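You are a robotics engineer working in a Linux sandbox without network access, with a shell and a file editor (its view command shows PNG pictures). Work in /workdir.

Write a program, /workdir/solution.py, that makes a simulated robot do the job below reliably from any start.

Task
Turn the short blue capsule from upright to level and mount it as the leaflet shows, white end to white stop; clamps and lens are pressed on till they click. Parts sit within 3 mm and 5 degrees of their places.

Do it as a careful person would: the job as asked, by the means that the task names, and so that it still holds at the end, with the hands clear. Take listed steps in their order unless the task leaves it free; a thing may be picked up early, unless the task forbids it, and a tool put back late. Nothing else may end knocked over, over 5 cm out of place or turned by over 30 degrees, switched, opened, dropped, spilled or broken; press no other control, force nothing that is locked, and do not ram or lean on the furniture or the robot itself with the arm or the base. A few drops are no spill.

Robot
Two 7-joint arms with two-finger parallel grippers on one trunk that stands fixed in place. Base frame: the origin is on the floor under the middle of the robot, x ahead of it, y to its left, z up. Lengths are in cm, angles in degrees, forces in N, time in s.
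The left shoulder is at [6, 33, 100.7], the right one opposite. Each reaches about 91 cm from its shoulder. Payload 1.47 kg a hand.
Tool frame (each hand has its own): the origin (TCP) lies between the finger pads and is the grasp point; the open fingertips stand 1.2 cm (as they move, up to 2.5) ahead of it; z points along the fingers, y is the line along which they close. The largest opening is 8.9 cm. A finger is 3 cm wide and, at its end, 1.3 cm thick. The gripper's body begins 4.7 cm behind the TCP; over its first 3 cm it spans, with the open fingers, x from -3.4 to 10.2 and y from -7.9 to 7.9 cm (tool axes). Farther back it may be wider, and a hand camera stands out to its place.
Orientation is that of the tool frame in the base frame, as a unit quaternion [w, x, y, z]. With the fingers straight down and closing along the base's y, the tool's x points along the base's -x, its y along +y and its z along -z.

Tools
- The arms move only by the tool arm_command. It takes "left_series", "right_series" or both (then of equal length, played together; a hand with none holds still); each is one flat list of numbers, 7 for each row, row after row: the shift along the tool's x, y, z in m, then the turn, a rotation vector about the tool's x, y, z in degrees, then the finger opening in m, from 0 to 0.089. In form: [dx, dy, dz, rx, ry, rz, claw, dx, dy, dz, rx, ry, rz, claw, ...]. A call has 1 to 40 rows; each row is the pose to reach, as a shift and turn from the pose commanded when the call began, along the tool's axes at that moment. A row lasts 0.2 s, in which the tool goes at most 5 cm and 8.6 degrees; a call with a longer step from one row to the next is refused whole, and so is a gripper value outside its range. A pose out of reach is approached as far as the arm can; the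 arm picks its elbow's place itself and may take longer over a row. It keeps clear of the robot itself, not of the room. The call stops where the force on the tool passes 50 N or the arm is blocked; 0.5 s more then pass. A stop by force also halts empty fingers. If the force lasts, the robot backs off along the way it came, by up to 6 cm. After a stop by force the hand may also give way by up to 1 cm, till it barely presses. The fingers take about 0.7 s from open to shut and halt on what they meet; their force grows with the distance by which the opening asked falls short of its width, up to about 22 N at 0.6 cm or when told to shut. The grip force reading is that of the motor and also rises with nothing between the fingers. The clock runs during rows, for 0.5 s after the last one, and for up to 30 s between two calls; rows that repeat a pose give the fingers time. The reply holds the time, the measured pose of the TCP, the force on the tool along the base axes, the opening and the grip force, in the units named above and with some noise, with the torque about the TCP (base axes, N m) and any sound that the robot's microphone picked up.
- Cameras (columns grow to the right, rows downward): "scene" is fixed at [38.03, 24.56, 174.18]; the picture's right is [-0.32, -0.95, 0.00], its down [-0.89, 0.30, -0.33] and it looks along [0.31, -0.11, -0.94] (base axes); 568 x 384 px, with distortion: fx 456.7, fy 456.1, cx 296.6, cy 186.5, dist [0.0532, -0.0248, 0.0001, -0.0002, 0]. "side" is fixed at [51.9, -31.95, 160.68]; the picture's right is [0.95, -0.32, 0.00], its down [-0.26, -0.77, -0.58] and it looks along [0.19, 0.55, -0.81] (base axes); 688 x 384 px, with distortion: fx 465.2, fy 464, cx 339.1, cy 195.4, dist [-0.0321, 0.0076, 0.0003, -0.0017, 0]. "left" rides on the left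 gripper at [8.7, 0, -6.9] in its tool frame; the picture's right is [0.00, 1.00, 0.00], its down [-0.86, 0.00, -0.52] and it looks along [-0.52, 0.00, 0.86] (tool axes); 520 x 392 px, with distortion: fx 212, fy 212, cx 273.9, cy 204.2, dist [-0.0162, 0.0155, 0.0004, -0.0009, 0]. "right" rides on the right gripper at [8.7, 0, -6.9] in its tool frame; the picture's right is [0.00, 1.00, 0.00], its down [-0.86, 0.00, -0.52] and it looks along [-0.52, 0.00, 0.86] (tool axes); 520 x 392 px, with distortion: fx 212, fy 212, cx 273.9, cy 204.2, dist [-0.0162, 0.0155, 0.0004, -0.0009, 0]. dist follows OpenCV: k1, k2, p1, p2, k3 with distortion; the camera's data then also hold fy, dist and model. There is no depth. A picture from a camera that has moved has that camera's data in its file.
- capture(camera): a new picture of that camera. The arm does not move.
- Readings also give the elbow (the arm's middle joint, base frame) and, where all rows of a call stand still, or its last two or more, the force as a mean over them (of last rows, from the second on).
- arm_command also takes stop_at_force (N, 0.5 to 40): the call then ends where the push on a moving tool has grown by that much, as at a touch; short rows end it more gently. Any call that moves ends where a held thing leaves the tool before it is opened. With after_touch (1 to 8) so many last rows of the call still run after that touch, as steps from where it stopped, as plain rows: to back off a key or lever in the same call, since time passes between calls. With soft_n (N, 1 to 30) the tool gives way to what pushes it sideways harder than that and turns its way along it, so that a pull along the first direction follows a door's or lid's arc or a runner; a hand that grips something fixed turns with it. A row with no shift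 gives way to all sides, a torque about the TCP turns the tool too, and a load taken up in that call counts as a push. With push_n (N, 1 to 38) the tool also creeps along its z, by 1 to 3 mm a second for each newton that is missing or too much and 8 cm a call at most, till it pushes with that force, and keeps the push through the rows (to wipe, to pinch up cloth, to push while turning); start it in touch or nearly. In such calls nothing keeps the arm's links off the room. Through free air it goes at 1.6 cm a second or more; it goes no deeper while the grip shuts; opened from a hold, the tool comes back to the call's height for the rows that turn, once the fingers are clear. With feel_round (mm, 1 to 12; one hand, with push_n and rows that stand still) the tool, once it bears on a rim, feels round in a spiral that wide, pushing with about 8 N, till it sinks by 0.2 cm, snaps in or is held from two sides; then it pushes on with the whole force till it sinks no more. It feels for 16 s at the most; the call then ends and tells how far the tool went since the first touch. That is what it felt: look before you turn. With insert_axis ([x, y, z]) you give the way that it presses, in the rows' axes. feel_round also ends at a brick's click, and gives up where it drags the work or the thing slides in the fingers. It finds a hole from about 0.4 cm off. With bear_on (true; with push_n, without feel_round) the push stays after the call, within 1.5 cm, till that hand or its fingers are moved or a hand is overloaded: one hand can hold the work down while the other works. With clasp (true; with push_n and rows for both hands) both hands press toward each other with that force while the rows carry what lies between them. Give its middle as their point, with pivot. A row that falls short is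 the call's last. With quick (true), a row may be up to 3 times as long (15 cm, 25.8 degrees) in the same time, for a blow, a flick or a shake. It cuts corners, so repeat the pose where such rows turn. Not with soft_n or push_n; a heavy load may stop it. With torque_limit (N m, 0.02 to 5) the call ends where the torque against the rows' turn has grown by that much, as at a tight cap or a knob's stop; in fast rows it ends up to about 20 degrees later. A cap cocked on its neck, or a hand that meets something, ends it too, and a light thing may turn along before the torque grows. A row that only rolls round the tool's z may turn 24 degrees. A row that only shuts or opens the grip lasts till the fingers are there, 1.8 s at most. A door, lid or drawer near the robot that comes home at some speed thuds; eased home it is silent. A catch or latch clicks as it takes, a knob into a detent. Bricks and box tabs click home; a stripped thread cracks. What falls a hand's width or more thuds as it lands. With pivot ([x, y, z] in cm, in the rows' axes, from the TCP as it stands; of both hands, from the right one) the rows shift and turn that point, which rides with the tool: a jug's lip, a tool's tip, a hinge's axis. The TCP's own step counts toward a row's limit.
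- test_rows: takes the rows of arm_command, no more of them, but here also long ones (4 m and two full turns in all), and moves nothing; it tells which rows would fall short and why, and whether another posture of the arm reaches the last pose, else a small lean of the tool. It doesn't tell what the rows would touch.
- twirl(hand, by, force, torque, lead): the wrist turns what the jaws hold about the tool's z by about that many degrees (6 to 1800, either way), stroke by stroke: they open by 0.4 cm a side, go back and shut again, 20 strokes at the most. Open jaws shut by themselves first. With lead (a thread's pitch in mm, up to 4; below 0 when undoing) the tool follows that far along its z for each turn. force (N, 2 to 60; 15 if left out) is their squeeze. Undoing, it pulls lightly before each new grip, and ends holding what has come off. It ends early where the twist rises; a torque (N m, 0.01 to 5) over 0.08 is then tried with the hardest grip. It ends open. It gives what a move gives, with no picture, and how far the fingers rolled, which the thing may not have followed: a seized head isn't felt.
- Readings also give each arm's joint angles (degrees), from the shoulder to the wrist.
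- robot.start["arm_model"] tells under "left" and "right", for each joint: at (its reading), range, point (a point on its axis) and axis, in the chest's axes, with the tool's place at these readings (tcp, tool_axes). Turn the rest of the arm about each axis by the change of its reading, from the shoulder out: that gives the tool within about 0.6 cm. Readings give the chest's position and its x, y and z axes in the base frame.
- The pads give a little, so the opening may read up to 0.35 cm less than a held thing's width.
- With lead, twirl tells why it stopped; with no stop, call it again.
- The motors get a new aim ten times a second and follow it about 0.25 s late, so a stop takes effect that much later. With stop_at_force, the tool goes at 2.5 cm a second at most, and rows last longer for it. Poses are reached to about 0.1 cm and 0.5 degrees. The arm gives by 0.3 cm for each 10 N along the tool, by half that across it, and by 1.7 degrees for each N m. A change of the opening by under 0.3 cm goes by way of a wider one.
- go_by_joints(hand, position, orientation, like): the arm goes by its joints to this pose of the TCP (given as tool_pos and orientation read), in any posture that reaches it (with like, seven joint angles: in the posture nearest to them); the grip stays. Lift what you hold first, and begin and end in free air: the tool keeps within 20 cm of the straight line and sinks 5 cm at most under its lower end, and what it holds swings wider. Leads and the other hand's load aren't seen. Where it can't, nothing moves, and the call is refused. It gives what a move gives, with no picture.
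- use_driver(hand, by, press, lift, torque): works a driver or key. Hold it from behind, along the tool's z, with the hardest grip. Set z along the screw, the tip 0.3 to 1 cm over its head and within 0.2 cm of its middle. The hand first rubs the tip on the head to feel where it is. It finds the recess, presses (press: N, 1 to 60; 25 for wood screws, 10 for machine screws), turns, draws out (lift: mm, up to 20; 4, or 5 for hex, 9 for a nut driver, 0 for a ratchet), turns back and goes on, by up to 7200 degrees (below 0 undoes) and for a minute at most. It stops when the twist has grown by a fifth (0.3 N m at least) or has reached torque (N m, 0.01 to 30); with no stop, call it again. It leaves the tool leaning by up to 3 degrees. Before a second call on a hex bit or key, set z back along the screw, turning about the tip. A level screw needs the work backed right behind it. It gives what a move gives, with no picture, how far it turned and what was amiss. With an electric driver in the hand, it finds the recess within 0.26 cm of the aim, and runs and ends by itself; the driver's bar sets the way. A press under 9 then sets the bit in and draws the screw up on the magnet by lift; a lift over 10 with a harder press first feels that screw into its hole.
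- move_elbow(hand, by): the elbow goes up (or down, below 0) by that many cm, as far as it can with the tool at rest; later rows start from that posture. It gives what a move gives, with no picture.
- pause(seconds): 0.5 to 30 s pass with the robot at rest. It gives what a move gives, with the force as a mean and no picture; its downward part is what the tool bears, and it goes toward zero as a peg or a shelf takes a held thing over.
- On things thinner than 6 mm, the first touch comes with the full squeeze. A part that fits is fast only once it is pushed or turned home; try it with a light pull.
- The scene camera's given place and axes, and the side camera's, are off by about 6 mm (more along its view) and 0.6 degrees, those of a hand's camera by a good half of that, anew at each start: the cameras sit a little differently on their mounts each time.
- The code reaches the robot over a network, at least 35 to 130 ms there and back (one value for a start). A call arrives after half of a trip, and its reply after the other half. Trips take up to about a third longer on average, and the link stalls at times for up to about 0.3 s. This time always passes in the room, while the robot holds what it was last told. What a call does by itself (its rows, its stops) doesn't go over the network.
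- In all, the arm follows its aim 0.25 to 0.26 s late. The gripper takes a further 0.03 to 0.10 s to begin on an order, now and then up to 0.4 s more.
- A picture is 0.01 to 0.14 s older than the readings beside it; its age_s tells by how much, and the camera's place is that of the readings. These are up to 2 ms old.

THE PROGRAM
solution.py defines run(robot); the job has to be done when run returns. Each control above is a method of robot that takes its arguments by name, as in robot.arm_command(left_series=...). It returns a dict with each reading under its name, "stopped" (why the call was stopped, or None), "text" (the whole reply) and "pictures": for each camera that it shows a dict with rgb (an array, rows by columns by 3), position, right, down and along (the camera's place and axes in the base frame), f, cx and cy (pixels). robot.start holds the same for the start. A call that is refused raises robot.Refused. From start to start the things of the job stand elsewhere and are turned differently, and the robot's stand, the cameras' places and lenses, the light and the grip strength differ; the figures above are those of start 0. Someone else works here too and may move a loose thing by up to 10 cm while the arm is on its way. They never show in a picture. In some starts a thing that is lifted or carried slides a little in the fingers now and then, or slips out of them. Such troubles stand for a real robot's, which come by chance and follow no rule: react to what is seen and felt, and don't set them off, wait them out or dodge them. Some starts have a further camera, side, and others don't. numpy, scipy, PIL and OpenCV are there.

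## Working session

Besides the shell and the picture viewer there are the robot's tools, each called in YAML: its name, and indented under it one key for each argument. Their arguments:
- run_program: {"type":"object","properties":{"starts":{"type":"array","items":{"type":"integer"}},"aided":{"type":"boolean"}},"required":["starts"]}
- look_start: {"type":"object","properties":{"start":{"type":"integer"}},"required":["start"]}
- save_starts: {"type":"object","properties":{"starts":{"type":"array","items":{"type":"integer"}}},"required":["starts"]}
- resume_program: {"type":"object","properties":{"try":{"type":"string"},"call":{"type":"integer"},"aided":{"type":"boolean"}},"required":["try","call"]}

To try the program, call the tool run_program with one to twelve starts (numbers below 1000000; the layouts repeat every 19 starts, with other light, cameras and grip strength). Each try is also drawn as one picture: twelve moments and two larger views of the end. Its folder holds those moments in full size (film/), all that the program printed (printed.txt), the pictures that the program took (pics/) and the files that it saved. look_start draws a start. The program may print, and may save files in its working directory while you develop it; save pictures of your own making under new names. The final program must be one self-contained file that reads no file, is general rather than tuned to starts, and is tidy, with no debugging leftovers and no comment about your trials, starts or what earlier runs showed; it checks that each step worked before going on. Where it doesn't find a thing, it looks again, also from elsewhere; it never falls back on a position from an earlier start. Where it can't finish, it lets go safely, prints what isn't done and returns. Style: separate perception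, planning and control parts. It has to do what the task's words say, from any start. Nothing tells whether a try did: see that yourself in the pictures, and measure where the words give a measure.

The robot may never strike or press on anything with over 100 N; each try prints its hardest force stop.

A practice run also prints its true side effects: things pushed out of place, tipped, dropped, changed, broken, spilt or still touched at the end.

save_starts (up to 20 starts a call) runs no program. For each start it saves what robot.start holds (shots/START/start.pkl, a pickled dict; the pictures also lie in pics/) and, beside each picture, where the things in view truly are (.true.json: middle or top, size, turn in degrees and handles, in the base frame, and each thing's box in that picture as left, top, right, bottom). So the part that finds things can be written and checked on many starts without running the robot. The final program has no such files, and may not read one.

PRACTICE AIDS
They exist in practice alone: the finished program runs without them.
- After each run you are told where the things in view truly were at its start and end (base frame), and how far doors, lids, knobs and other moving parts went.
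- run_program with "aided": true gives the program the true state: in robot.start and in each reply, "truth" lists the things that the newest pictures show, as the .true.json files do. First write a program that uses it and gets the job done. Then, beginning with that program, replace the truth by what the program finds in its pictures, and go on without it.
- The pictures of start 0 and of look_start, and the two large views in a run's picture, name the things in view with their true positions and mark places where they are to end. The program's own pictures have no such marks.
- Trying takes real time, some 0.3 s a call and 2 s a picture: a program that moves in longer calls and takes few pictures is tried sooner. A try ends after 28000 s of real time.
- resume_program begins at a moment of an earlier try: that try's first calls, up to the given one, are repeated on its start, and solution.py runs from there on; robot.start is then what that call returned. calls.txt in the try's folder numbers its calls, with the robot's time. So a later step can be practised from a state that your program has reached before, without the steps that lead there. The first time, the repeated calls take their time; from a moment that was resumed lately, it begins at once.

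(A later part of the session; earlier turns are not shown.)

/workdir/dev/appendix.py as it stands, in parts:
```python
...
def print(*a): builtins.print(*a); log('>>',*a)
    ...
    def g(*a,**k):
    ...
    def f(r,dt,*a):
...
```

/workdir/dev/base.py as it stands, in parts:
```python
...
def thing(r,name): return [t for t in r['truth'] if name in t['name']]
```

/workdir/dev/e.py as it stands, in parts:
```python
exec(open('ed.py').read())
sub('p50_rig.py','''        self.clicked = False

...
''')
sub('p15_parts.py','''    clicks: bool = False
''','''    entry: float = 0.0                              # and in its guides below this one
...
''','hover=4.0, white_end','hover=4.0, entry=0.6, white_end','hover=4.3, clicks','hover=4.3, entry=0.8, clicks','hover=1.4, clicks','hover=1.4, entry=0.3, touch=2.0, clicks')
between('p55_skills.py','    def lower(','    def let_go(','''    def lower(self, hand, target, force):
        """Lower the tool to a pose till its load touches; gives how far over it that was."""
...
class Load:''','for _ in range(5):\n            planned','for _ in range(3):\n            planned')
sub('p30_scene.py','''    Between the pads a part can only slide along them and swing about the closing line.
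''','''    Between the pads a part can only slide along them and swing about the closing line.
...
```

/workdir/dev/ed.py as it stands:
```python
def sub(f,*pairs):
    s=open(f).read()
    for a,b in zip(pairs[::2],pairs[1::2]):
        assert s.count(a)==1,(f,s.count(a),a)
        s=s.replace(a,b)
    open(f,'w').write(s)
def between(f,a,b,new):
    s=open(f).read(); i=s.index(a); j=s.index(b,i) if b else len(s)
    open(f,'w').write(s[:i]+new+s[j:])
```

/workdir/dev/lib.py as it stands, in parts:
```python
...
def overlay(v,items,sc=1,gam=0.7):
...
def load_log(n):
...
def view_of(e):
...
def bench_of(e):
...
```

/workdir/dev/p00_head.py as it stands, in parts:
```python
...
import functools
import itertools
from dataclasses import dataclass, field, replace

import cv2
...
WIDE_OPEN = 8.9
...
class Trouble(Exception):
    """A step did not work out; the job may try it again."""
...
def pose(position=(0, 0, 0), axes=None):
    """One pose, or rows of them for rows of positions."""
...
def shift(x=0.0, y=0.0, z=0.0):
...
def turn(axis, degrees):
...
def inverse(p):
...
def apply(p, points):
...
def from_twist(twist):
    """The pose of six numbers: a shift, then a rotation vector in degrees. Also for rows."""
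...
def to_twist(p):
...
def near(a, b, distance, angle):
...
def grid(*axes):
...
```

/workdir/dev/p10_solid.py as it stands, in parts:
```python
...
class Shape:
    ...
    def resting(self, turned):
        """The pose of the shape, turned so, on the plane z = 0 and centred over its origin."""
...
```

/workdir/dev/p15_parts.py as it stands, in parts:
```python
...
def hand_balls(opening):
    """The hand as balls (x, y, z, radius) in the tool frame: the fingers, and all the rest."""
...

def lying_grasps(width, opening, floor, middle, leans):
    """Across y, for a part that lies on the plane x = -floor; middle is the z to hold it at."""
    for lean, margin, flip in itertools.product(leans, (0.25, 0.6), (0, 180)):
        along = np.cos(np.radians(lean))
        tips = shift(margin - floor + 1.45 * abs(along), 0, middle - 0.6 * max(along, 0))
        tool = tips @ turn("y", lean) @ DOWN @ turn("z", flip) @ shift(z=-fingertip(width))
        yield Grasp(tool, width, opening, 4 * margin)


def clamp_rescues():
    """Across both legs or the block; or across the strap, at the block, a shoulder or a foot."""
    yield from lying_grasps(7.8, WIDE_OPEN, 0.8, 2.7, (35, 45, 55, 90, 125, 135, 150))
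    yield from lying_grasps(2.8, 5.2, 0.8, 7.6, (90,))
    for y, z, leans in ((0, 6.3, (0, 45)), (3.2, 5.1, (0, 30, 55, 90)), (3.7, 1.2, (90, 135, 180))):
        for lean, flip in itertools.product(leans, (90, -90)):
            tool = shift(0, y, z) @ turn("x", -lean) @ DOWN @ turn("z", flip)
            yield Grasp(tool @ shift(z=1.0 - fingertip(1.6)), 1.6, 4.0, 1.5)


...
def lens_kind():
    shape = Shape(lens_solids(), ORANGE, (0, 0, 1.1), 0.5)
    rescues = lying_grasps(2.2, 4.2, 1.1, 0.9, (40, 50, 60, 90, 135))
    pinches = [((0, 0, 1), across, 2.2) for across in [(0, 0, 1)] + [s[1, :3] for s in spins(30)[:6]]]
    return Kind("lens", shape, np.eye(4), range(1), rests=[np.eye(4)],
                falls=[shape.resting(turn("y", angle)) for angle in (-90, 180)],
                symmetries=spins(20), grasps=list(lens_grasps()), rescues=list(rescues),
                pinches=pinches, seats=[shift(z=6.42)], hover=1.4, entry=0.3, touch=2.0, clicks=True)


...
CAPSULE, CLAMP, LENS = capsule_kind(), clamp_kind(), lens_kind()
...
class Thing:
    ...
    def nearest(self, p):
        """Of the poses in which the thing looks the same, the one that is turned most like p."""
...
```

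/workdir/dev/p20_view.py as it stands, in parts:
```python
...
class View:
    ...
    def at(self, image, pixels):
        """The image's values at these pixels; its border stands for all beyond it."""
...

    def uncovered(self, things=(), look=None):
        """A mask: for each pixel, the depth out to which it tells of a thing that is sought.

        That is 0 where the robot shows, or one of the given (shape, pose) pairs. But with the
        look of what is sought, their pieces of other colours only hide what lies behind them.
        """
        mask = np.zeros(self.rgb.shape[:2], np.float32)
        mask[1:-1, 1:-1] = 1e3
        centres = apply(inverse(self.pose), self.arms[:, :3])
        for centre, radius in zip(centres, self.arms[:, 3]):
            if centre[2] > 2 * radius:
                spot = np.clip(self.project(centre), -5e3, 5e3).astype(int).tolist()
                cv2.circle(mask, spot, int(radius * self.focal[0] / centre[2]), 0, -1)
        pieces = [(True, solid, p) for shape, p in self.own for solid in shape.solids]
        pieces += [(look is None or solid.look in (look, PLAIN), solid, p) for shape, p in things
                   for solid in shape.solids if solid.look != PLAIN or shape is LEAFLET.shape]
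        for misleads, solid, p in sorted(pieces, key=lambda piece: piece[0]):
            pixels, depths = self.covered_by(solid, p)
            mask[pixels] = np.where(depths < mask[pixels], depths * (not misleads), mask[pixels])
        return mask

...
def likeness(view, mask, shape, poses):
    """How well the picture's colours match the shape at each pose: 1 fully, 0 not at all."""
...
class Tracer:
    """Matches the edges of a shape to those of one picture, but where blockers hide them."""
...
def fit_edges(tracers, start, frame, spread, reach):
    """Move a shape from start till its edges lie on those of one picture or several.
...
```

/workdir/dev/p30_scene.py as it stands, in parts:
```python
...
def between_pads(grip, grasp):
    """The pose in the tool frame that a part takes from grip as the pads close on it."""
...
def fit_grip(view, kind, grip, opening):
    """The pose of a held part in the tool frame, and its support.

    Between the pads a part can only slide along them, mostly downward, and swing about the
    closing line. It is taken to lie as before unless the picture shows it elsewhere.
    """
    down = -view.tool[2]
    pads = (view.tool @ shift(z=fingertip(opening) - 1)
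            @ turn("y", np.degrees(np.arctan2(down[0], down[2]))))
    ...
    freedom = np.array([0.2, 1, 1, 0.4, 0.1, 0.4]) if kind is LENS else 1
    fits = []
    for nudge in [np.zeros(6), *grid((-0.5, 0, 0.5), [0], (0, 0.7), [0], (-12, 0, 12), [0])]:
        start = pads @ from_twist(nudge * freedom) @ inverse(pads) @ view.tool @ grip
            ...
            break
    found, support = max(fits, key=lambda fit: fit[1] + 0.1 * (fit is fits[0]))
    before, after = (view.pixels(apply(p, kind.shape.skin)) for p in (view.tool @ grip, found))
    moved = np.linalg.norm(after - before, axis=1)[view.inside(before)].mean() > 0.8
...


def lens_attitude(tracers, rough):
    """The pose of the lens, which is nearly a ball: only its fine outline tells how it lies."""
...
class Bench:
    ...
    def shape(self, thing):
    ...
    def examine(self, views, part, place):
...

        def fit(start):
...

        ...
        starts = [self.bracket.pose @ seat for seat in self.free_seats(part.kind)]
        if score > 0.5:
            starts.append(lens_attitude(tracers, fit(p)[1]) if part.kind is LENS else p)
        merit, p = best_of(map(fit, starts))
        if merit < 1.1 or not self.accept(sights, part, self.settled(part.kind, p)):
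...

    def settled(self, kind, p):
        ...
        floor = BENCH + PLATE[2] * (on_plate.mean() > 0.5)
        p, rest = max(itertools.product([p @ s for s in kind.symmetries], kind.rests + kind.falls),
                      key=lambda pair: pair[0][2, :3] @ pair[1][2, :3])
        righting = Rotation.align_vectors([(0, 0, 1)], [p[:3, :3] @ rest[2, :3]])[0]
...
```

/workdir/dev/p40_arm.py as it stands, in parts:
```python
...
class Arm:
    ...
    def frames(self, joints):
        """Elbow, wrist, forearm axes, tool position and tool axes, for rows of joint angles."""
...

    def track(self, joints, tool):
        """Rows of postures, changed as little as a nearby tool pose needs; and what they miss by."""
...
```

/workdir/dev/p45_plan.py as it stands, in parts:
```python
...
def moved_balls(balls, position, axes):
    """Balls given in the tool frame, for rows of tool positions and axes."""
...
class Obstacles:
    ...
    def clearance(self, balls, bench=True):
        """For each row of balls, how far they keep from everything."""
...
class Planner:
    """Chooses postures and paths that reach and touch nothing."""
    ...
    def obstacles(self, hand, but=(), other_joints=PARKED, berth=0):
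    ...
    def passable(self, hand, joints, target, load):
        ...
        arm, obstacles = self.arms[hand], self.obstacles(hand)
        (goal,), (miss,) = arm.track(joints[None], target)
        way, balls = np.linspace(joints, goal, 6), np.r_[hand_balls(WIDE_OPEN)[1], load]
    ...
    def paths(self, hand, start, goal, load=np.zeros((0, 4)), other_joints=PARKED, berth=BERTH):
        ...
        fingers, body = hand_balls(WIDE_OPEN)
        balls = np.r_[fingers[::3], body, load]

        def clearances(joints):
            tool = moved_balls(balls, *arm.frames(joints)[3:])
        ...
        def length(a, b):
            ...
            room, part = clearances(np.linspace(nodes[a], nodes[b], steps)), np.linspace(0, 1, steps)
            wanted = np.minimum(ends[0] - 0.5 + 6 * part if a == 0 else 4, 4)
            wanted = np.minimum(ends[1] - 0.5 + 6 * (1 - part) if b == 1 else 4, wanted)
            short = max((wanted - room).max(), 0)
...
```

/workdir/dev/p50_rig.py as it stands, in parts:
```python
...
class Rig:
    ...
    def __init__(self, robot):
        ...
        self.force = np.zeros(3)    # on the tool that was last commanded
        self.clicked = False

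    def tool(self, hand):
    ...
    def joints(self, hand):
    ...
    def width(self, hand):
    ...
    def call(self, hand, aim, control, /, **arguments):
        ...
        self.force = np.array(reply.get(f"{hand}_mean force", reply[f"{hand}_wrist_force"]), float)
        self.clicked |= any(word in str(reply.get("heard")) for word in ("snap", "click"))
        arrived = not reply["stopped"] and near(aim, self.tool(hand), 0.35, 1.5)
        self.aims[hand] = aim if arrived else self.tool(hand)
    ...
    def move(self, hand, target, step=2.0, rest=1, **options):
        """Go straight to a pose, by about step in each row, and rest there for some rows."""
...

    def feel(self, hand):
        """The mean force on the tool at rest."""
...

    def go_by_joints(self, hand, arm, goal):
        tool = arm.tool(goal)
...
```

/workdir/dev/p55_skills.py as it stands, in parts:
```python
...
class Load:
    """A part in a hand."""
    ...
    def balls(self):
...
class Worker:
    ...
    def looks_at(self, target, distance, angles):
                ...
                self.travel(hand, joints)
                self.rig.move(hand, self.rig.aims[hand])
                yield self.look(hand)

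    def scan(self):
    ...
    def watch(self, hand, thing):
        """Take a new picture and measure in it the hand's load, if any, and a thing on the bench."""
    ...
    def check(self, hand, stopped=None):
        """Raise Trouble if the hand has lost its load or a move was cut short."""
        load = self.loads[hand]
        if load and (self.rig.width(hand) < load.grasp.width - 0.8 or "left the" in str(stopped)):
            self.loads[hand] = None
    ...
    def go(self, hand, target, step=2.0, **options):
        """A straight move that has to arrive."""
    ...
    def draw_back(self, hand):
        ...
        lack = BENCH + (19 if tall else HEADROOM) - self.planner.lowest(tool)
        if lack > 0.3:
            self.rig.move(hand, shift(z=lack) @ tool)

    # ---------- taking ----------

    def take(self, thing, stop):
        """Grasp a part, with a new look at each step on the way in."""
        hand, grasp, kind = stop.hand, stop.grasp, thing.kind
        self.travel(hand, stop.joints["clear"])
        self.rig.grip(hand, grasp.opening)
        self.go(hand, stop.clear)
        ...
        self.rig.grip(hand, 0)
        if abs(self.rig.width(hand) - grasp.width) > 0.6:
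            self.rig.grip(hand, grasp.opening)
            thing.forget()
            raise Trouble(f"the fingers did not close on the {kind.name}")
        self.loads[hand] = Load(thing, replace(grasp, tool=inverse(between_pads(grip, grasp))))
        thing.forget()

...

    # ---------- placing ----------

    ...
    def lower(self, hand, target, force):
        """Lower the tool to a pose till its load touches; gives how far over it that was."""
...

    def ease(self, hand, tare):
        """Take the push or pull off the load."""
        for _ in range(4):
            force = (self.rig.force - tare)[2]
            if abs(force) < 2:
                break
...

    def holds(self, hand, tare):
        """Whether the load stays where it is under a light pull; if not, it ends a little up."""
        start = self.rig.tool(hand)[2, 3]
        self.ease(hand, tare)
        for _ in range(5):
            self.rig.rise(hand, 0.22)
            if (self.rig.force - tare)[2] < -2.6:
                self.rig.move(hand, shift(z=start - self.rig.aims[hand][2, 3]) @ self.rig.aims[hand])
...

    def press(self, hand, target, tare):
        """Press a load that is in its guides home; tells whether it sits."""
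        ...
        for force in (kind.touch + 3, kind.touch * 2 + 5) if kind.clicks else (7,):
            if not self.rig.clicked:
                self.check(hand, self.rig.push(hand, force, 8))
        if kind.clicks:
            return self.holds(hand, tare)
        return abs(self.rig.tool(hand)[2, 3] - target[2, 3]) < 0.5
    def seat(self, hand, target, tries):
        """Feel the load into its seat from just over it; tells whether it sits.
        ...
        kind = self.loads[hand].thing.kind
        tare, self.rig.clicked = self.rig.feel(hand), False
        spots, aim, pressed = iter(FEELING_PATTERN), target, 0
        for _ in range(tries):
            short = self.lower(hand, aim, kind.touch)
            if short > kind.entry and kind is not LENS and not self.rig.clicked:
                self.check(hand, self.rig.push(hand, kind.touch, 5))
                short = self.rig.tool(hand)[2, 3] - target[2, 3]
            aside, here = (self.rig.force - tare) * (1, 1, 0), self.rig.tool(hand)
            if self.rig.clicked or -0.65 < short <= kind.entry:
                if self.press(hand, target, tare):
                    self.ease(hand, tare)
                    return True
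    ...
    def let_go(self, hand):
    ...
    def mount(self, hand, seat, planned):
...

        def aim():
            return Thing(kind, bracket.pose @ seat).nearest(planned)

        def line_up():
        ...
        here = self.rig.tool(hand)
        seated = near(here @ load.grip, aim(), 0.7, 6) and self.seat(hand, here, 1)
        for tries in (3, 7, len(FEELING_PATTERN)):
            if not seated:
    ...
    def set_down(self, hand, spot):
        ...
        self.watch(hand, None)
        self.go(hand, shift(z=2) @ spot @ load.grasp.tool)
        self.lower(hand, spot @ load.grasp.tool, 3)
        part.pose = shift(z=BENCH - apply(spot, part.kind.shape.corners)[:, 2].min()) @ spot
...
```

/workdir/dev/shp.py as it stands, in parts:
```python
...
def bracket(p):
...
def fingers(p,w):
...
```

```bash
cd /workdir/runs; for s in 026_start11 026_start18 026_start8 026_start14; do echo "#### $s"; grep -B7 -A1 "Trouble" $s/log.txt | cut -c1-210; done | head -120
```

```text
#### 026_start11
    grip capsule d [0.27 0.02 0.14 0.16 0.54 0.06] 0.69 ERR [10.79  0.37  0.41 90.47 -0.33 -0.35] tilt90 3.0s
   #38 t=96.6 r goj  at [ 67.62 -24.81  88.76] e[-0.1   0.08 -0.01] F[-1.   0.2 -0.5] w5.59 q[ 28  35  -3  99 -73  68 105]  
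STATE capsule [ 59.3 -22.6  76.6] 0 -15.0
   #39 t=98.8 r goj  at [ 62.56 -18.    85.28] e[-0.13  0.01 -0.  ] F[0.  0.7 0.5] w0.0 q[ 27  33  -1  94 -37  64  66]  
   #40 t=99.6 r goj  at [ 62.58 -18.03  85.28] e[  2.22 -12.05  -2.12] F[ 0.1 -0.2 -0.3] w0.0 q[ 27  33  -1  94 -37  64  66] stopped (right hand): the held thing left the tool; the commanded pose is now the mea
   #41 t=101.1 r rows1  at [ 62.57 -18.    85.29] e[-0.01  0.03  0.01] F[-0.08  0.22  0.11] w8.89   
   #42 t=101.9 r rows1  at [ 62.57 -18.    85.29] e[-0.01  0.03  0.01] F[-0.39 -0.06 -0.07] w8.89   
>> Trouble: the capsule slipped out of the fingers.
   #43 t=104.4 r rows9  at [ 61.46 -14.93  90.54] e[-0.13 -0.05  0.25] F[ 0.1 -0.2  0.6] w8.89   
#### 026_start18
   #65 t=134.8 r rows6  at [76.6  -7.57 87.23] e[-0.07 -0.03 -0.15] F[-0.9  0.7 -2. ] w5.58   
  look 15 right 0.0s 
    grip capsule d [ 0. -0. -0.  0.  0.  0.] 0.66 ERR [ 0.13 -0.04 -0.11  0.22 -0.13 -0.1 ] tilt1 0.3s
STATE capsule [69.1  0.5 79.4] 9 44.0
   #67 t=137.7 r rows6  at [69.15  0.5  87.49] e[-0.01 -0.    0.13] F[-0.4 -0.2  0.5] w0.02  stopped in row 6 (right hand): the held thing left the tool; the commanded pose is now the measured one 
   #68 t=139.1 r rows1  at [69.15  0.5  87.48] e[ 0.    0.   -0.01] F[-0.03 -0.07  0.12] w8.89   
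   #69 t=139.9 r rows1  at [69.15  0.5  87.48] e[ 0.    0.   -0.01] F[0.13 0.21 0.2 ] w8.89   
>> Trouble: the capsule slipped out of the fingers.
   #70 t=141.8 r rows7  at [69.06  0.5  95.73] e[-0.09 -0.    0.07] F[0.9 0.2 0.7] w8.89   
--
    refine lens [67.76 20.56 74.  ] d [-0.11 -0.    0.   -0.  ] 1.00 ERR [-0.04  0.06  0.    0.    0.   -0.  ] tilt0
   #197 t=385.5 l rows8 {'stop_at_force': 6} at [67.57 20.54 77.21] e[ 0.02 -0.03  0.14] F[ 0.4 -0.7  0.8] w4.61   
   #198 t=386.6 l rows1  at [67.57 20.54 77.21] e[ 0.02 -0.03  0.14] F[ 0.16 -0.04  0.01] w2.19   
== mount
   #199 t=389.8 l rows13  at [67.73 20.56 87.69] e[ 0.18 -0.01 -0.03] F[1.3 0.5 0.2] w0.0   ['heard: thud']
   #200 t=390.9 l rows1  at [67.68 20.61 87.69] e[ 0.13  0.04 -0.03] F[ 0.14 -0.02  0.02] w4.61   
   #201 t=391.7 l rows1  at [67.68 20.61 87.68] e[ 0.13  0.04 -0.04] F[ 0.28 -0.26 -0.19] w4.61   
>> Trouble: the lens slipped out of the fingers.
== track_down
#### 026_start8
    refine capsule [ 74.29 -33.91  82.48] d [ 0.   -0.02 -0.14  0.  ] 0.94 ERR [ 0.   -0.03  0.19  2.16  0.    0.  ] tilt90
STATE capsule [ 70.5 -46.5  76.8] 90 -104.0
   #25 t=69.8 r rows12 {'stop_at_force': 6} at [ 68.6  -31.84  95.16] e[ 0.09  0.1  -0.06] F[-0.2  0.2 -0.8] w8.88   
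  look 5 right 1.0s 
    refine capsule [ 74.18 -33.88  82.48] d [ 0.   -0.    0.11  0.  ] 0.02 ERRC [ 3.3  12.65  5.68] tilt 90 vs 90 yaw -19 vs -104.0 z76.8
    search capsule 0.32 [ 69.73 -39.05  82.48] ERRC [-0.76  6.95  5.68] tilt 90 vs 90 yaw 92 vs -104.0 z76.8 0.9s
    search capsule 0.33 [ 69.8  -39.22  82.48] ERRC [-0.69  6.78  5.68] tilt 90 vs 90 yaw 91 vs -104.0 z76.8 0.9s
>> Trouble: the capsule is no longer where it was.
   #27 t=74.7 r rows5  at [ 68.6  -31.95 100.01] e[ 0.09 -0.01  0.14] F[-0.8 -0.1 -0.8] w8.88   
--
== mount
   #94 t=216.2 r rows13  at [59.46  5.53 94.42] e[-0.08  0.06  0.11] F[ 0.2 -0.3 -2.5] w5.6   
  look 22 right 0.0s 
    grip capsule d [ 0.07 -0.    0.17  0.06  1.    0.05] 0.80 ERR [10.45  0.3   0.41 79.64  0.72  0.59] tilt90 0.3s
   #96 t=218.5 r goj  at [ 56.4    3.25 102.36] e[ 0.04  0.03 -0.01] F[ 0.3  0.  -1.7] w5.6 q[  17   21   -2  105  -94  -39 -112]  
   #97 t=221.0 r goj  at [ 53.13   0.83 110.58] e[ 0.   -0.09  0.17] F[ 0.2  0.5 -0.6] w5.6 q[  19   11   -4  102 -110  -44  -92]  
   #98 t=224.4 r goj  at [ 49.95  -1.37 118.62] e[0.06 0.   0.13] F[ 0.4  0.  -1.8] w5.6 q[  20    4   -6   94 -123  -50  -74]  
>> Trouble: the right arm has no free path.
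== put_aside
== set_down
   #99 t=227.6 r goj  at [ 57.85   7.23 118.93] e[-0.04 -0.03 -0.02] F[ 0.1 -0.1 -2.1] w5.6 q[ 22  10   0 100 -85 -27 -45]  
   #100 t=231.0 r goj  at [ 54.56   4.91 127.02] e[-0.12 -0.03  0.05] F[-0.1  0.2  0.1] w5.6 q[  27    6   -5   84 -121  -32   -3]  
>> Trouble: the right arm has no free path.
== put_aside
== set_down
   #101 t=236.3 r goj  at [ 51.56   2.53 134.95] e[ 0.05 -0.04 -0.16] F[ 0.9  0.7 -2.1] w5.6 q[  31    7   -9   65 -139  -44   20]  
   #102 t=238.0 r goj  at [ 56.    12.76 131.15] e[-0.06  0.05  0.04] F[-0.5 -0.9 -1.9] w5.6 q[   2   16   37   73 -134  -17   47]  
>> Trouble: the right arm has no free path.
== give_up
#### 026_start14
   #246 t=465.4 l rows6  at [66.53 -0.26 84.36] e[-0.28 -0.04 -0.12] F[-0.1  -0.11  1.11] w2.13   
   #247 t=467.2 l rows6  at [66.68 -0.4  84.51] e[-0.13 -0.18 -0.19] F[ 0.09  0.17 -0.24] w2.13   
   #248 t=469.0 l rows6  at [66.72 -0.12 84.82] e[-0.09  0.1  -0.1 ] F[-0.18 -0.09 -0.03] w2.13   
   #249 t=470.9 l rows6  at [66.62 -0.27 85.05] e[-0.19 -0.05 -0.09] F[-0.18  0.09  0.06] w2.13   
   HOLDS = False
   PRESS = False
   SEAT = False
>> Trouble: the lens does not go into its seat.
== put_aside
```

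```bash
cd /workdir/dev; export OMP_NUM_THREADS=1 OPENBLAS_NUM_THREADS=1; cat > /tmp/tp.py <<'E'
exec(open('/workdir/dev/lib.py').read())
L=load_log('31_7'); b=bench_of(L[27]); d=pickle.load(open('/workdir/shots/7/start.pkl','rb'))
P=Planner(d,b); q=np.array([26,56,1,47,-2,77,-58.]); arm=P.arms['left']; above=arm.tool(q); print(above)
pts=apply(L[27]['load'][1],CAPSULE.shape.skin[::8]); load=np.c_[pts,np.full(len(pts),.3)]
for y in (11,-11,8,-8):
    t=above@shift(y=y); (g,),(m,)=arm.track(q[None],t); ob=P.obstacles('left')
    way=np.linspace(q,g,6); balls=np.r_[hand_balls(WIDE_OPEN)[1],load]
    print(y,t[:3,3],g,m,ob.clearance(moved_balls(balls,*arm.frames(way)[3:])),ob.clearance(arm.balls(way)))
print([(t.kind.name,t.pose[:3,3]) for t in b.things if t.pose is not None])
E
python /tmp/tp.py
```

```text
[[ 0.09 -1.    0.01 68.83]
 [-1.   -0.09  0.02  2.26]
 [-0.02 -0.01 -1.   87.91]
 [ 0.    0.    0.    1.  ]]
11 [57.87  1.3  87.79] [ 30.23  31.2    1.99  89.18  -2.49  59.73 -51.82] 2.8661876706500946 [5.9  6.17 6.4  6.78 7.21 8.31] [15.77 15.58 15.19 14.84 14.56 14.37]
-11 [79.79  3.21 88.02] [ 22.45  86.    -0.23  17.    -0.94 107.   -63.13] 18.312636286317314 [ 5.9   2.57 -0.3  -0.3  -3.43 -6.28] [15.77 15.83 15.9  16.   16.11 15.51]
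8 [60.86  1.56 87.82] [ 29.    36.41   1.61  80.63  -2.33  63.04 -53.65] 0.43521377375141374 [5.9  6.06 6.15 6.3  6.65 6.91] [15.77 15.69 15.39 15.12 14.87 14.67]
-8 [76.8   2.95 87.99] [ 23.51  86.     0.08  14.38  -1.24 103.19 -61.99] 12.570460358905637 [ 5.9   2.93  0.39 -0.3  -2.1  -4.94] [15.77 15.79 15.84 15.9  15.98 15.51]
[('leaflet', array([83. ,  7.5, 74. ])), ('bracket', array([68.41,  2.27, 74.  ])), ('clamp', array([64.84, 17.44, 74.  ])), ('clamp', array([58.76, 33.53, 74.  ])), ('lens', array([54.11, -6.87, 74.  ]))]
```

```bash
cd /workdir/dev; mkdir -p bak3; cp p*.py bak3/; cat > /tmp/e1.py <<'E'
exec(open('/workdir/dev/ed.py').read())
sub('p40_arm.py','def track(self, joints, tool):','def track(self, joints, tool, rounds=4):','for _ in range(4):','for _ in range(rounds):')
sub('p45_plan.py','arm.track(joints[None], target)','arm.track(joints[None], target, 8)',
"""        balls = np.r_[fingers[::3], body, load]
""","""        balls = np.r_[fingers[::3], body, load]
        margin = 2.5 if len(load) else 4.0      # a load is carried low: it may slip
""",
"6 * part if a == 0 else 4, 4)","6 * part if a == 0 else margin, margin)",
"6 * (1 - part) if b == 1 else 4, wanted)","6 * (1 - part) if b == 1 else margin, wanted)")
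sub('p15_parts.py',
'''def lying_grasps(width, opening, floor, middle, leans):
    """Across y, for a part that lies on the plane x = -floor; middle is the z to hold it at."""
    for lean, margin, flip in itertools.product(leans, (0.25, 0.6), (0, 180)):
        along = np.cos(np.radians(lean))
        tips = shift(margin - floor + 1.45 * abs(along), 0, middle - 0.6 * max(along, 0))
''','''def lying_grasps(width, opening, floor, middle, beyond, leans):
    """Across y, for a part that lies on the plane x = -floor.

    Middle is the z to hold it at; fingers that come along z reach beyond that.
    """
    for lean, margin, flip in itertools.product(leans, (0.25, 0.6), (0, 180)):
        along = np.cos(np.radians(lean))
        tips = shift(margin - floor + 1.45 * abs(along), 0, middle - beyond * max(along, 0))
''',
"lying_grasps(7.8, WIDE_OPEN, 0.8, 2.7, (35","lying_grasps(7.8, WIDE_OPEN, 0.8, 3.6, 1.6, (35",
"lying_grasps(2.8, 5.2, 0.8, 7.6, (90,))","lying_grasps(2.8, 5.2, 0.8, 7.6, 0, (90,))",
"lying_grasps(2.2, 4.2, 1.1, 0.9, (40","lying_grasps(2.2, 4.2, 1.1, 0.9, 0.6, (40")
sub('p50_rig.py',
"        self.clicked = False\n","        self.latched = None         # True after a click was heard, False after a pop\n",
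'''        self.clicked |= any(word in str(reply.get("heard")) for word in ("snap", "click"))
''','''        for sound in re.findall("snap|click|pop", str(reply.get("heard"))):
            self.latched = sound != "pop"
''')
sub('p00_head.py','import itertools\n','import itertools\nimport re\n')
sub('p30_scene.py',
'''        if score > 0.5:
            starts.append(lens_attitude(tracers, fit(p)[1]) if part.kind is LENS else p)
''','''        if score > 0.5 and part.kind is LENS:
            starts.append(lens_attitude(tracers, fit(p)[1]))
        elif score > 0.5:
            starts += [p, fit(p)[1] @ turn("x", 180)] if part.kind is CAPSULE else [p]
''',
'''        p, rest = max(itertools.product([p @ s for s in kind.symmetries], kind.rests + kind.falls),
''','''        rests = kind.rests + kind.falls
        if kind is CAPSULE and p[2, 2] < 0.9:       # it can come to rest at nearly any roll
            rests = [kind.stand, kind.shape.resting(turn("x", np.degrees(np.arctan2(*p[2, 1:3]))))]
        p, rest = max(itertools.product([p @ s for s in kind.symmetries], rests),
''')
sub('p55_skills.py',
'''self.rig.width(hand) < load.grasp.width - 0.8 or''','''self.rig.width(hand) < 0.7 * load.grasp.width or''',
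'''        if abs(self.rig.width(hand) - grasp.width) > 0.6:
''','''        if abs(self.rig.width(hand) - grasp.width) > (1.3 if kind is CAPSULE and thing.fallen else 0.6):
''',
'''        if lack > 0.3:
            self.go(hand, shift(z=lack) @ tool, 1.0)
            self.watch(hand, None)
''','''        if lack > 0.3:
            limit = 9 if load.thing.kind is CAPSULE else 4.5
            if self.rig.move(hand, shift(z=lack) @ tool, 0.5, stop_at_force=limit):
                self.check(hand)
                self.rig.move(hand, tool, 0.5)
                self.let_go(hand)
                raise Trouble(f"the {load.thing.kind.name} is caught on something")
            self.check(hand)
            self.watch(hand, None)
''',
'''    def ease(self, hand, tare):''','''    def ease(self, hand):''',
"            force = (self.rig.force - tare)[2]\n","            force = self.rig.force[2]\n",
'''    def holds(self, hand, tare):
        """Whether the load stays where it is under a light pull; if not, it ends a little up."""''','''    def holds(self, hand):
        """Whether the load stays latched under a light pull."""''',
"        self.ease(hand, tare)\n        for _ in range(5):","        self.ease(hand)\n        for _ in range(5):",
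"if (self.rig.force - tare)[2] < -2.6:","if self.rig.force[2] < -2.6:",
'''self.rig.aims[hand])
                return True
''','''self.rig.aims[hand])
                return self.rig.latched is not False
''',
"def press(self, hand, target, tare):","def press(self, hand, target):",
"            if not self.rig.clicked:\n","            if not self.rig.latched:\n",
"return self.holds(hand, tare)","return self.holds(hand)",
"        tare, self.rig.clicked = self.rig.feel(hand), False\n","",
"            short = self.lower(hand, aim, kind.touch)\n","            self.rig.latched = None\n            short = self.lower(hand, aim, kind.touch)\n",
"kind is not LENS and not self.rig.clicked:","kind is not LENS and not self.rig.latched:",
"aside, here = (self.rig.force - tare) * (1, 1, 0)","aside, here = self.rig.force * (1, 1, 0)",
"if self.rig.clicked or -0.65","if self.rig.latched or -0.65",
"self.press(hand, target, tare):\n                    self.ease(hand, tare)","self.press(hand, target):\n                    self.ease(hand)",
'''        def aim():
            return Thing(kind, bracket.pose @ seat).nearest(planned)
''','''        def aim():
            return Thing(kind, bracket.pose @ seat).nearest(planned)
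''',
'''        seated = near(here @ load.grip, aim(), 0.7, 6) and self.seat(hand, here, 1)
''','''        dropped_in = near(Thing(kind, here @ load.grip).nearest(aim()), aim(), 0.7, 8)
        seated = dropped_in and self.seat(hand, here, 1)
''',
'''        self.go(hand, shift(z=2) @ spot @ load.grasp.tool)
''','''        self.rig.move(hand, shift(z=2) @ spot @ load.grasp.tool, 0.5, stop_at_force=5)
''')
between('p50_rig.py','    def feel(self','    def go_by_joints','')
E
python /tmp/e1.py; grep -n "tare\|clicked\|feel(" p*.py; grep -n "self.lower" p55_skills.py
```

```text
291:            short = self.lower(hand, aim, kind.touch)
387:        self.lower(hand, spot @ load.grasp.tool, 3)
410:        self.lower(hand, shift(z=-height) @ tool, 4)
```

```bash
cd /workdir/dev; cat tgrip.py; grep -n "grip clamp" ../runs/031_start*/log.txt | awk '{s=$0; sub(/.*\] 0\./,"0.",s); print}' | grep -E "\] 0\.[0-4][0-9] " | cut -c1-200 | head -30
```

```text
exec(open('lib.py').read())
E=collections.defaultdict(list)
for f in sorted(glob.glob('/workdir/runs/02[3-6]*/log.pkl')):
    L=pickle.load(open(f,'rb')); g=None
    for i,e in enumerate(L):
        if not e['load'] or not e['truth']: g=None; continue
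        kind=KINDS[e['load'][0]]
        if sys.argv[1:] and kind.name not in sys.argv[1:]: continue
        if g is None: g=e['load'][1]; seq=[]; E[kind.name].append((f.split('/')[-2],i,seq))
        v=view_of(e); g,s=fit_grip(v,kind,g,e['width'])if 1 else 0
        ts=[t for t in e['truth'] if t['name'].split()[-1]==kind.name]
        if not ts: continue
        def err(g):
            bel=apply(e['tool']@g,kind.shape.centre); t=min(ts,key=lambda t:np.linalg.norm(np.array(t['centre'])-bel)); return bel-t['centre']
        old=L[i+1]['load'][1] if i+1<len(L) and L[i+1]['load'] else g
        seq.append((*err(g),*err(old),s))
for k,v in E.items():
    a=np.concatenate([np.array(s).reshape(-1,7) for _,_,s in v]); a=a[np.abs(a[:,:3]).max(1)<2]
    print(k,len(a),'rms new',np.sqrt((a[:,:3]**2).mean(0)),'old',np.sqrt((a[:,3:6]**2).mean(0)),'max',np.abs(a[:,:6]).max(0))
    for n,i,s in v:
        s=np.array(s).reshape(-1,7)
        if len(s) and np.abs(s[:,:3]).max()>0.4: print('  ',n,i,s[np.abs(s[:,:3]).max(1).argmax()])
../runs/031_start5/log.txt:197:    grip clamp d [  0.05  -0.02   0.63   0.19 -13.76  -0.07] 0.25 ERRC [ 0.31 -0.48  2.32] tilt 104 vs 155 yaw -58 vs 124.0 z82.1 2.0s
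../runs/031_start5/log.txt:203:    grip clamp d [ 0.   -0.03  0.15  0.04 -2.22  0.02] 0.16 ERRC [-1.   -0.07  2.96] tilt 92 vs 159 yaw 179 vs 0.0 z82.0 1.7s
../runs/031_start5/log.txt:212:    grip clamp d [-0.84 -0.03  0.88 -0.07 -7.02  0.05] 0.39 ERRC [-0.09  0.06  0.12] tilt 97 vs 141 yaw 180 vs 0.0 z84.2 1.5s
```

```bash
cd /workdir/dev; cat > /tmp/e2.py <<'E'
exec(open('/workdir/dev/ed.py').read())
between('p55_skills.py','''        if lack > 0.3:
            limit = 9''','''    # ---------- placing''','''        if lack > 2:
            limit = 9 if load.thing.kind is CAPSULE else 4.5
            caught = self.rig.move(hand, shift(z=1.5) @ tool, 0.5, rest=0, stop_at_force=limit)
            self.check(hand)
            if caught:
                self.rig.move(hand, tool, 0.5)
                self.let_go(hand)
                raise Trouble(f"the {load.thing.kind.name} is caught on something")
        if lack > 0.3:
            self.go(hand, shift(z=lack) @ tool, 1.0)
            self.watch(hand, None)

''')
sub('p55_skills.py','''self.rig.width(hand) < 0.7 * load.grasp.width or''','''self.rig.width(hand) < 0.7 * load.grasp.width - 0.1 or''',
'''        if abs(self.rig.width(hand) - grasp.width) > (1.3 if kind is CAPSULE and thing.fallen else 0.6):
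''','''        width, play = self.rig.width(hand), 1.3 if kind is CAPSULE and thing.fallen else 0.6
        if width < 0.15 or abs(width - grasp.width) > play:
''',
'''        self.loads[hand] = Load(thing, replace(grasp, tool=inverse(between_pads(grip, grasp))))
''','''        held = replace(grasp, tool=inverse(between_pads(grip, grasp)), width=round(width, 1))
        self.loads[hand] = Load(thing, held)
''')
E
python /tmp/e2.py; grep -n -B3 "look" ../runs/031_start5/log.txt | sed -n 1,0p; sed -n 186,214p ../runs/031_start5/log.txt | cut -c1-150
```

```text
10-   #4 t=7.2 l goj  at [ 45.89  32.88 108.33] e[-0.01  0.02  0.07] F[ 0.  -1.  -0.8] w8.86 q[ 24 -17 -20 114  -6  81 -99]  
   #108 t=254.1 l rows12 {'stop_at_force': 6} at [73.96 14.07 82.09] e[-0.06  0.16 -0.12] F[ 0.   0.  -0.5] w8.88   
  look 26 left 0.0s 
    refine clamp [72.51 16.3  74.8 ] d [ 0.   -0.06 -0.12  0.  ] 0.88 ERRC [-0.04  0.14  0.  ] tilt 90 vs 90 yaw 119 vs 122.0 z74.8
   #110 t=256.9 l rows9 {'stop_at_force': 6} at [74.01 14.02 79.12] e[ 0.01 -0.02 -0.09] F[ 0.   0.3 -0.8] w8.88   
  look 27 left 0.0s 
    refine clamp [72.55 16.22 74.8 ] d [0.   0.01 0.08 0.  ] 0.85 ERRC [-0.    0.07  0.  ] tilt 90 vs 90 yaw 119 vs 122.0 z74.8
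   #112 t=259.6 l rows9 {'stop_at_force': 6} at [74.01 14.02 76.1 ] e[-0.03  0.05 -0.11] F[-0.6  0.1  0.5] w8.88   
   #113 t=261.2 l rows1  at [74.01 14.02 76.11] e[-0.03  0.05 -0.1 ] F[-0.08 -0.1  -0.18] w7.81   
== set_down
   #114 t=264.4 l rows13  at [74.05 13.92 86.53] e[ 0.01 -0.05 -0.08] F[ 0.4  0.4 -0.8] w7.81   
  look 28 left 0.0s 
    grip clamp d [  0.05  -0.02   0.63   0.19 -13.76  -0.07] 0.25 ERRC [ 0.31 -0.48  2.32] tilt 104 vs 155 yaw -58 vs 124.0 z82.1 2.0s
   #116 t=267.9 l goj  at [70.35 14.85 94.48] e[ 0.08 -0.08 -0.02] F[ 1.   0.1 -1.4] w7.81 q[ 16  44  -1  58   0  78 -41]  
   #117 t=269.8 l goj  at [66.31 19.12 90.51] e[-0.04 -0.13  0.14] F[-0.4  0.6 -0.6] w7.81 q[   5   33   10   82   -4   66 -101]  
   #118 t=271.8 l goj  at [59.11 20.97 86.41] e[-0.09 -0.03 -0.19] F[ 0.3 -0.3 -0.6] w7.81 q[  -9   22   24  107  -11   53 -160]  
   #119 t=272.9 l rows3  at [59.15 20.96 86.44] e[-0.05 -0.04 -0.16] F[ 0.08 -0.04  0.09] w7.81   
  look 29 left 0.0s 
    grip clamp d [ 0.   -0.03  0.15  0.04 -2.22  0.02] 0.16 ERRC [-1.   -0.07  2.96] tilt 92 vs 159 yaw 179 vs 0.0 z82.0 1.7s
   #121 t=276.7 l rows7  at [59.97 20.86 79.51] e[ 0.77 -0.14  1.41] F[ 7.   0.2 15.1] w7.81   
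>> Trouble: the left arm does not reach its aim.
== put_aside
   #122 t=279.3 l rows10  at [59.37 21.06 85.29] e[-0.6   0.2  -1.42] F[ 0.  -0.3 -0.5] w7.81   
>> Trouble: the left arm does not reach its aim.
== put_aside
   #123 t=280.7 l rows4  at [59.4  21.09 86.6 ] e[ 0.03  0.03 -0.01] F[0.6 0.5 0.2] w7.81   
  look 30 left 0.0s 
    grip clamp d [-0.84 -0.03  0.88 -0.07 -7.02  0.05] 0.39 ERRC [-0.09  0.06  0.12] tilt 97 vs 141 yaw 180 vs 0.0 z84.2 1.5s
== set_down
>> INJECT clamp [62.04 21.09 85.3 ] low 10.5 
```

```bash
cd /workdir/dev; export OMP_NUM_THREADS=1 OPENBLAS_NUM_THREADS=1; cat > /tmp/e3.py <<'E'
exec(open('/workdir/dev/ed.py').read())
between('p30_scene.py','''    fits = []
    for nudge in''','''    before, after =''','''    held, spread = inverse(pads) @ view.tool @ grip, freedom * np.array([0.25, 0.04, 0.25, 0.5, 3, 0.5])

    def fit(start):
        return fit_edges([Tracer(view, kind.shape, view.own[:2])], start, pads, spread, 7)

    def variants(xs, zs, swings):
        return pads @ from_twist(grid(xs, [0], zs, [0], swings, [0]) * freedom) @ held

    found, support = fit(pads @ held)
    if support < 0.65:
        fits = [fit(p) for p in variants((-0.5, 0, 0.5), (0, 0.7), (-12, 0, 12))]
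        if kind is not LENS and max(support, *(s for _, s in fits)) < 0.5:
            offsets = np.arange(-1.8, 1.9, 0.3)
            swung = variants(offsets, offsets, range(-100, 101, 5))
            scores = likeness(view, view.uncovered(load=False), kind.shape, swung)
            fits += [fit(p) for p in swung[np.argsort(-scores)[:8]]]
        found, support = max([(found, support), *fits], key=lambda f: f[1] + 0.1 * (f[0] is found))
''')
sub('p20_view.py','def uncovered(self, things=(), look=None):','def uncovered(self, things=(), look=None, load=True):',
'for shape, p in self.own for solid in shape.solids]','for shape, p in self.own[:2 + load] for solid in shape.solids]')
E
python /tmp/e3.py; cat > /tmp/tg.py <<'E'
exec(open('/workdir/dev/lib.py').read())
L=load_log('31_5'); ims=[]
for i in (28,29,30):
    e=L[i]; v=view_of(e); t0=time.time(); g,s=fit_grip(v,CLAMP,e['load'][1],round(e['width'],1)); p=v.tool@g
    print(i,s,to_twist(g@inverse(e['load'][1])),np.degrees(np.arccos(p[2,2])),apply(p,CLAMP.shape.centre),[(t['centre'],t['tilt']) for t in e['truth'] if 'clamp' in t['name']],time.time()-t0)
    ims.append(overlay(v,[(CLAMP.shape,p)]))
cv2.imwrite('/workdir/m1.png',np.hstack(ims))
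E
python /tmp/tg.py
```

```text
28 0.8194945848375451 [  0.79  -0.01   3.15  -0.13 -63.79  -0.34] 153.79096219805078 [74.07 13.9  82.  ] [([74.4, 27.5, 77.5], 0), ([74.1, 13.9, 82.1], 155)] 3.157862424850464
29 0.7436823104693141 [  0.69   0.01   3.19  -0.06 -65.03   0.01] 155.12766192946083 [59.26 20.97 81.89] [([74.4, 27.5, 77.5], 0), ([59.3, 21.0, 82.0], 159)] 2.716984748840332
30 0.7662835249042146 [  0.34   0.     1.08   0.08 -53.23  -0.11] 143.2124693135983 [59.56 21.08 84.02] [([74.4, 27.5, 77.5], 0), ([59.6, 21.0, 84.2], 141)] 2.6922383308410645
```

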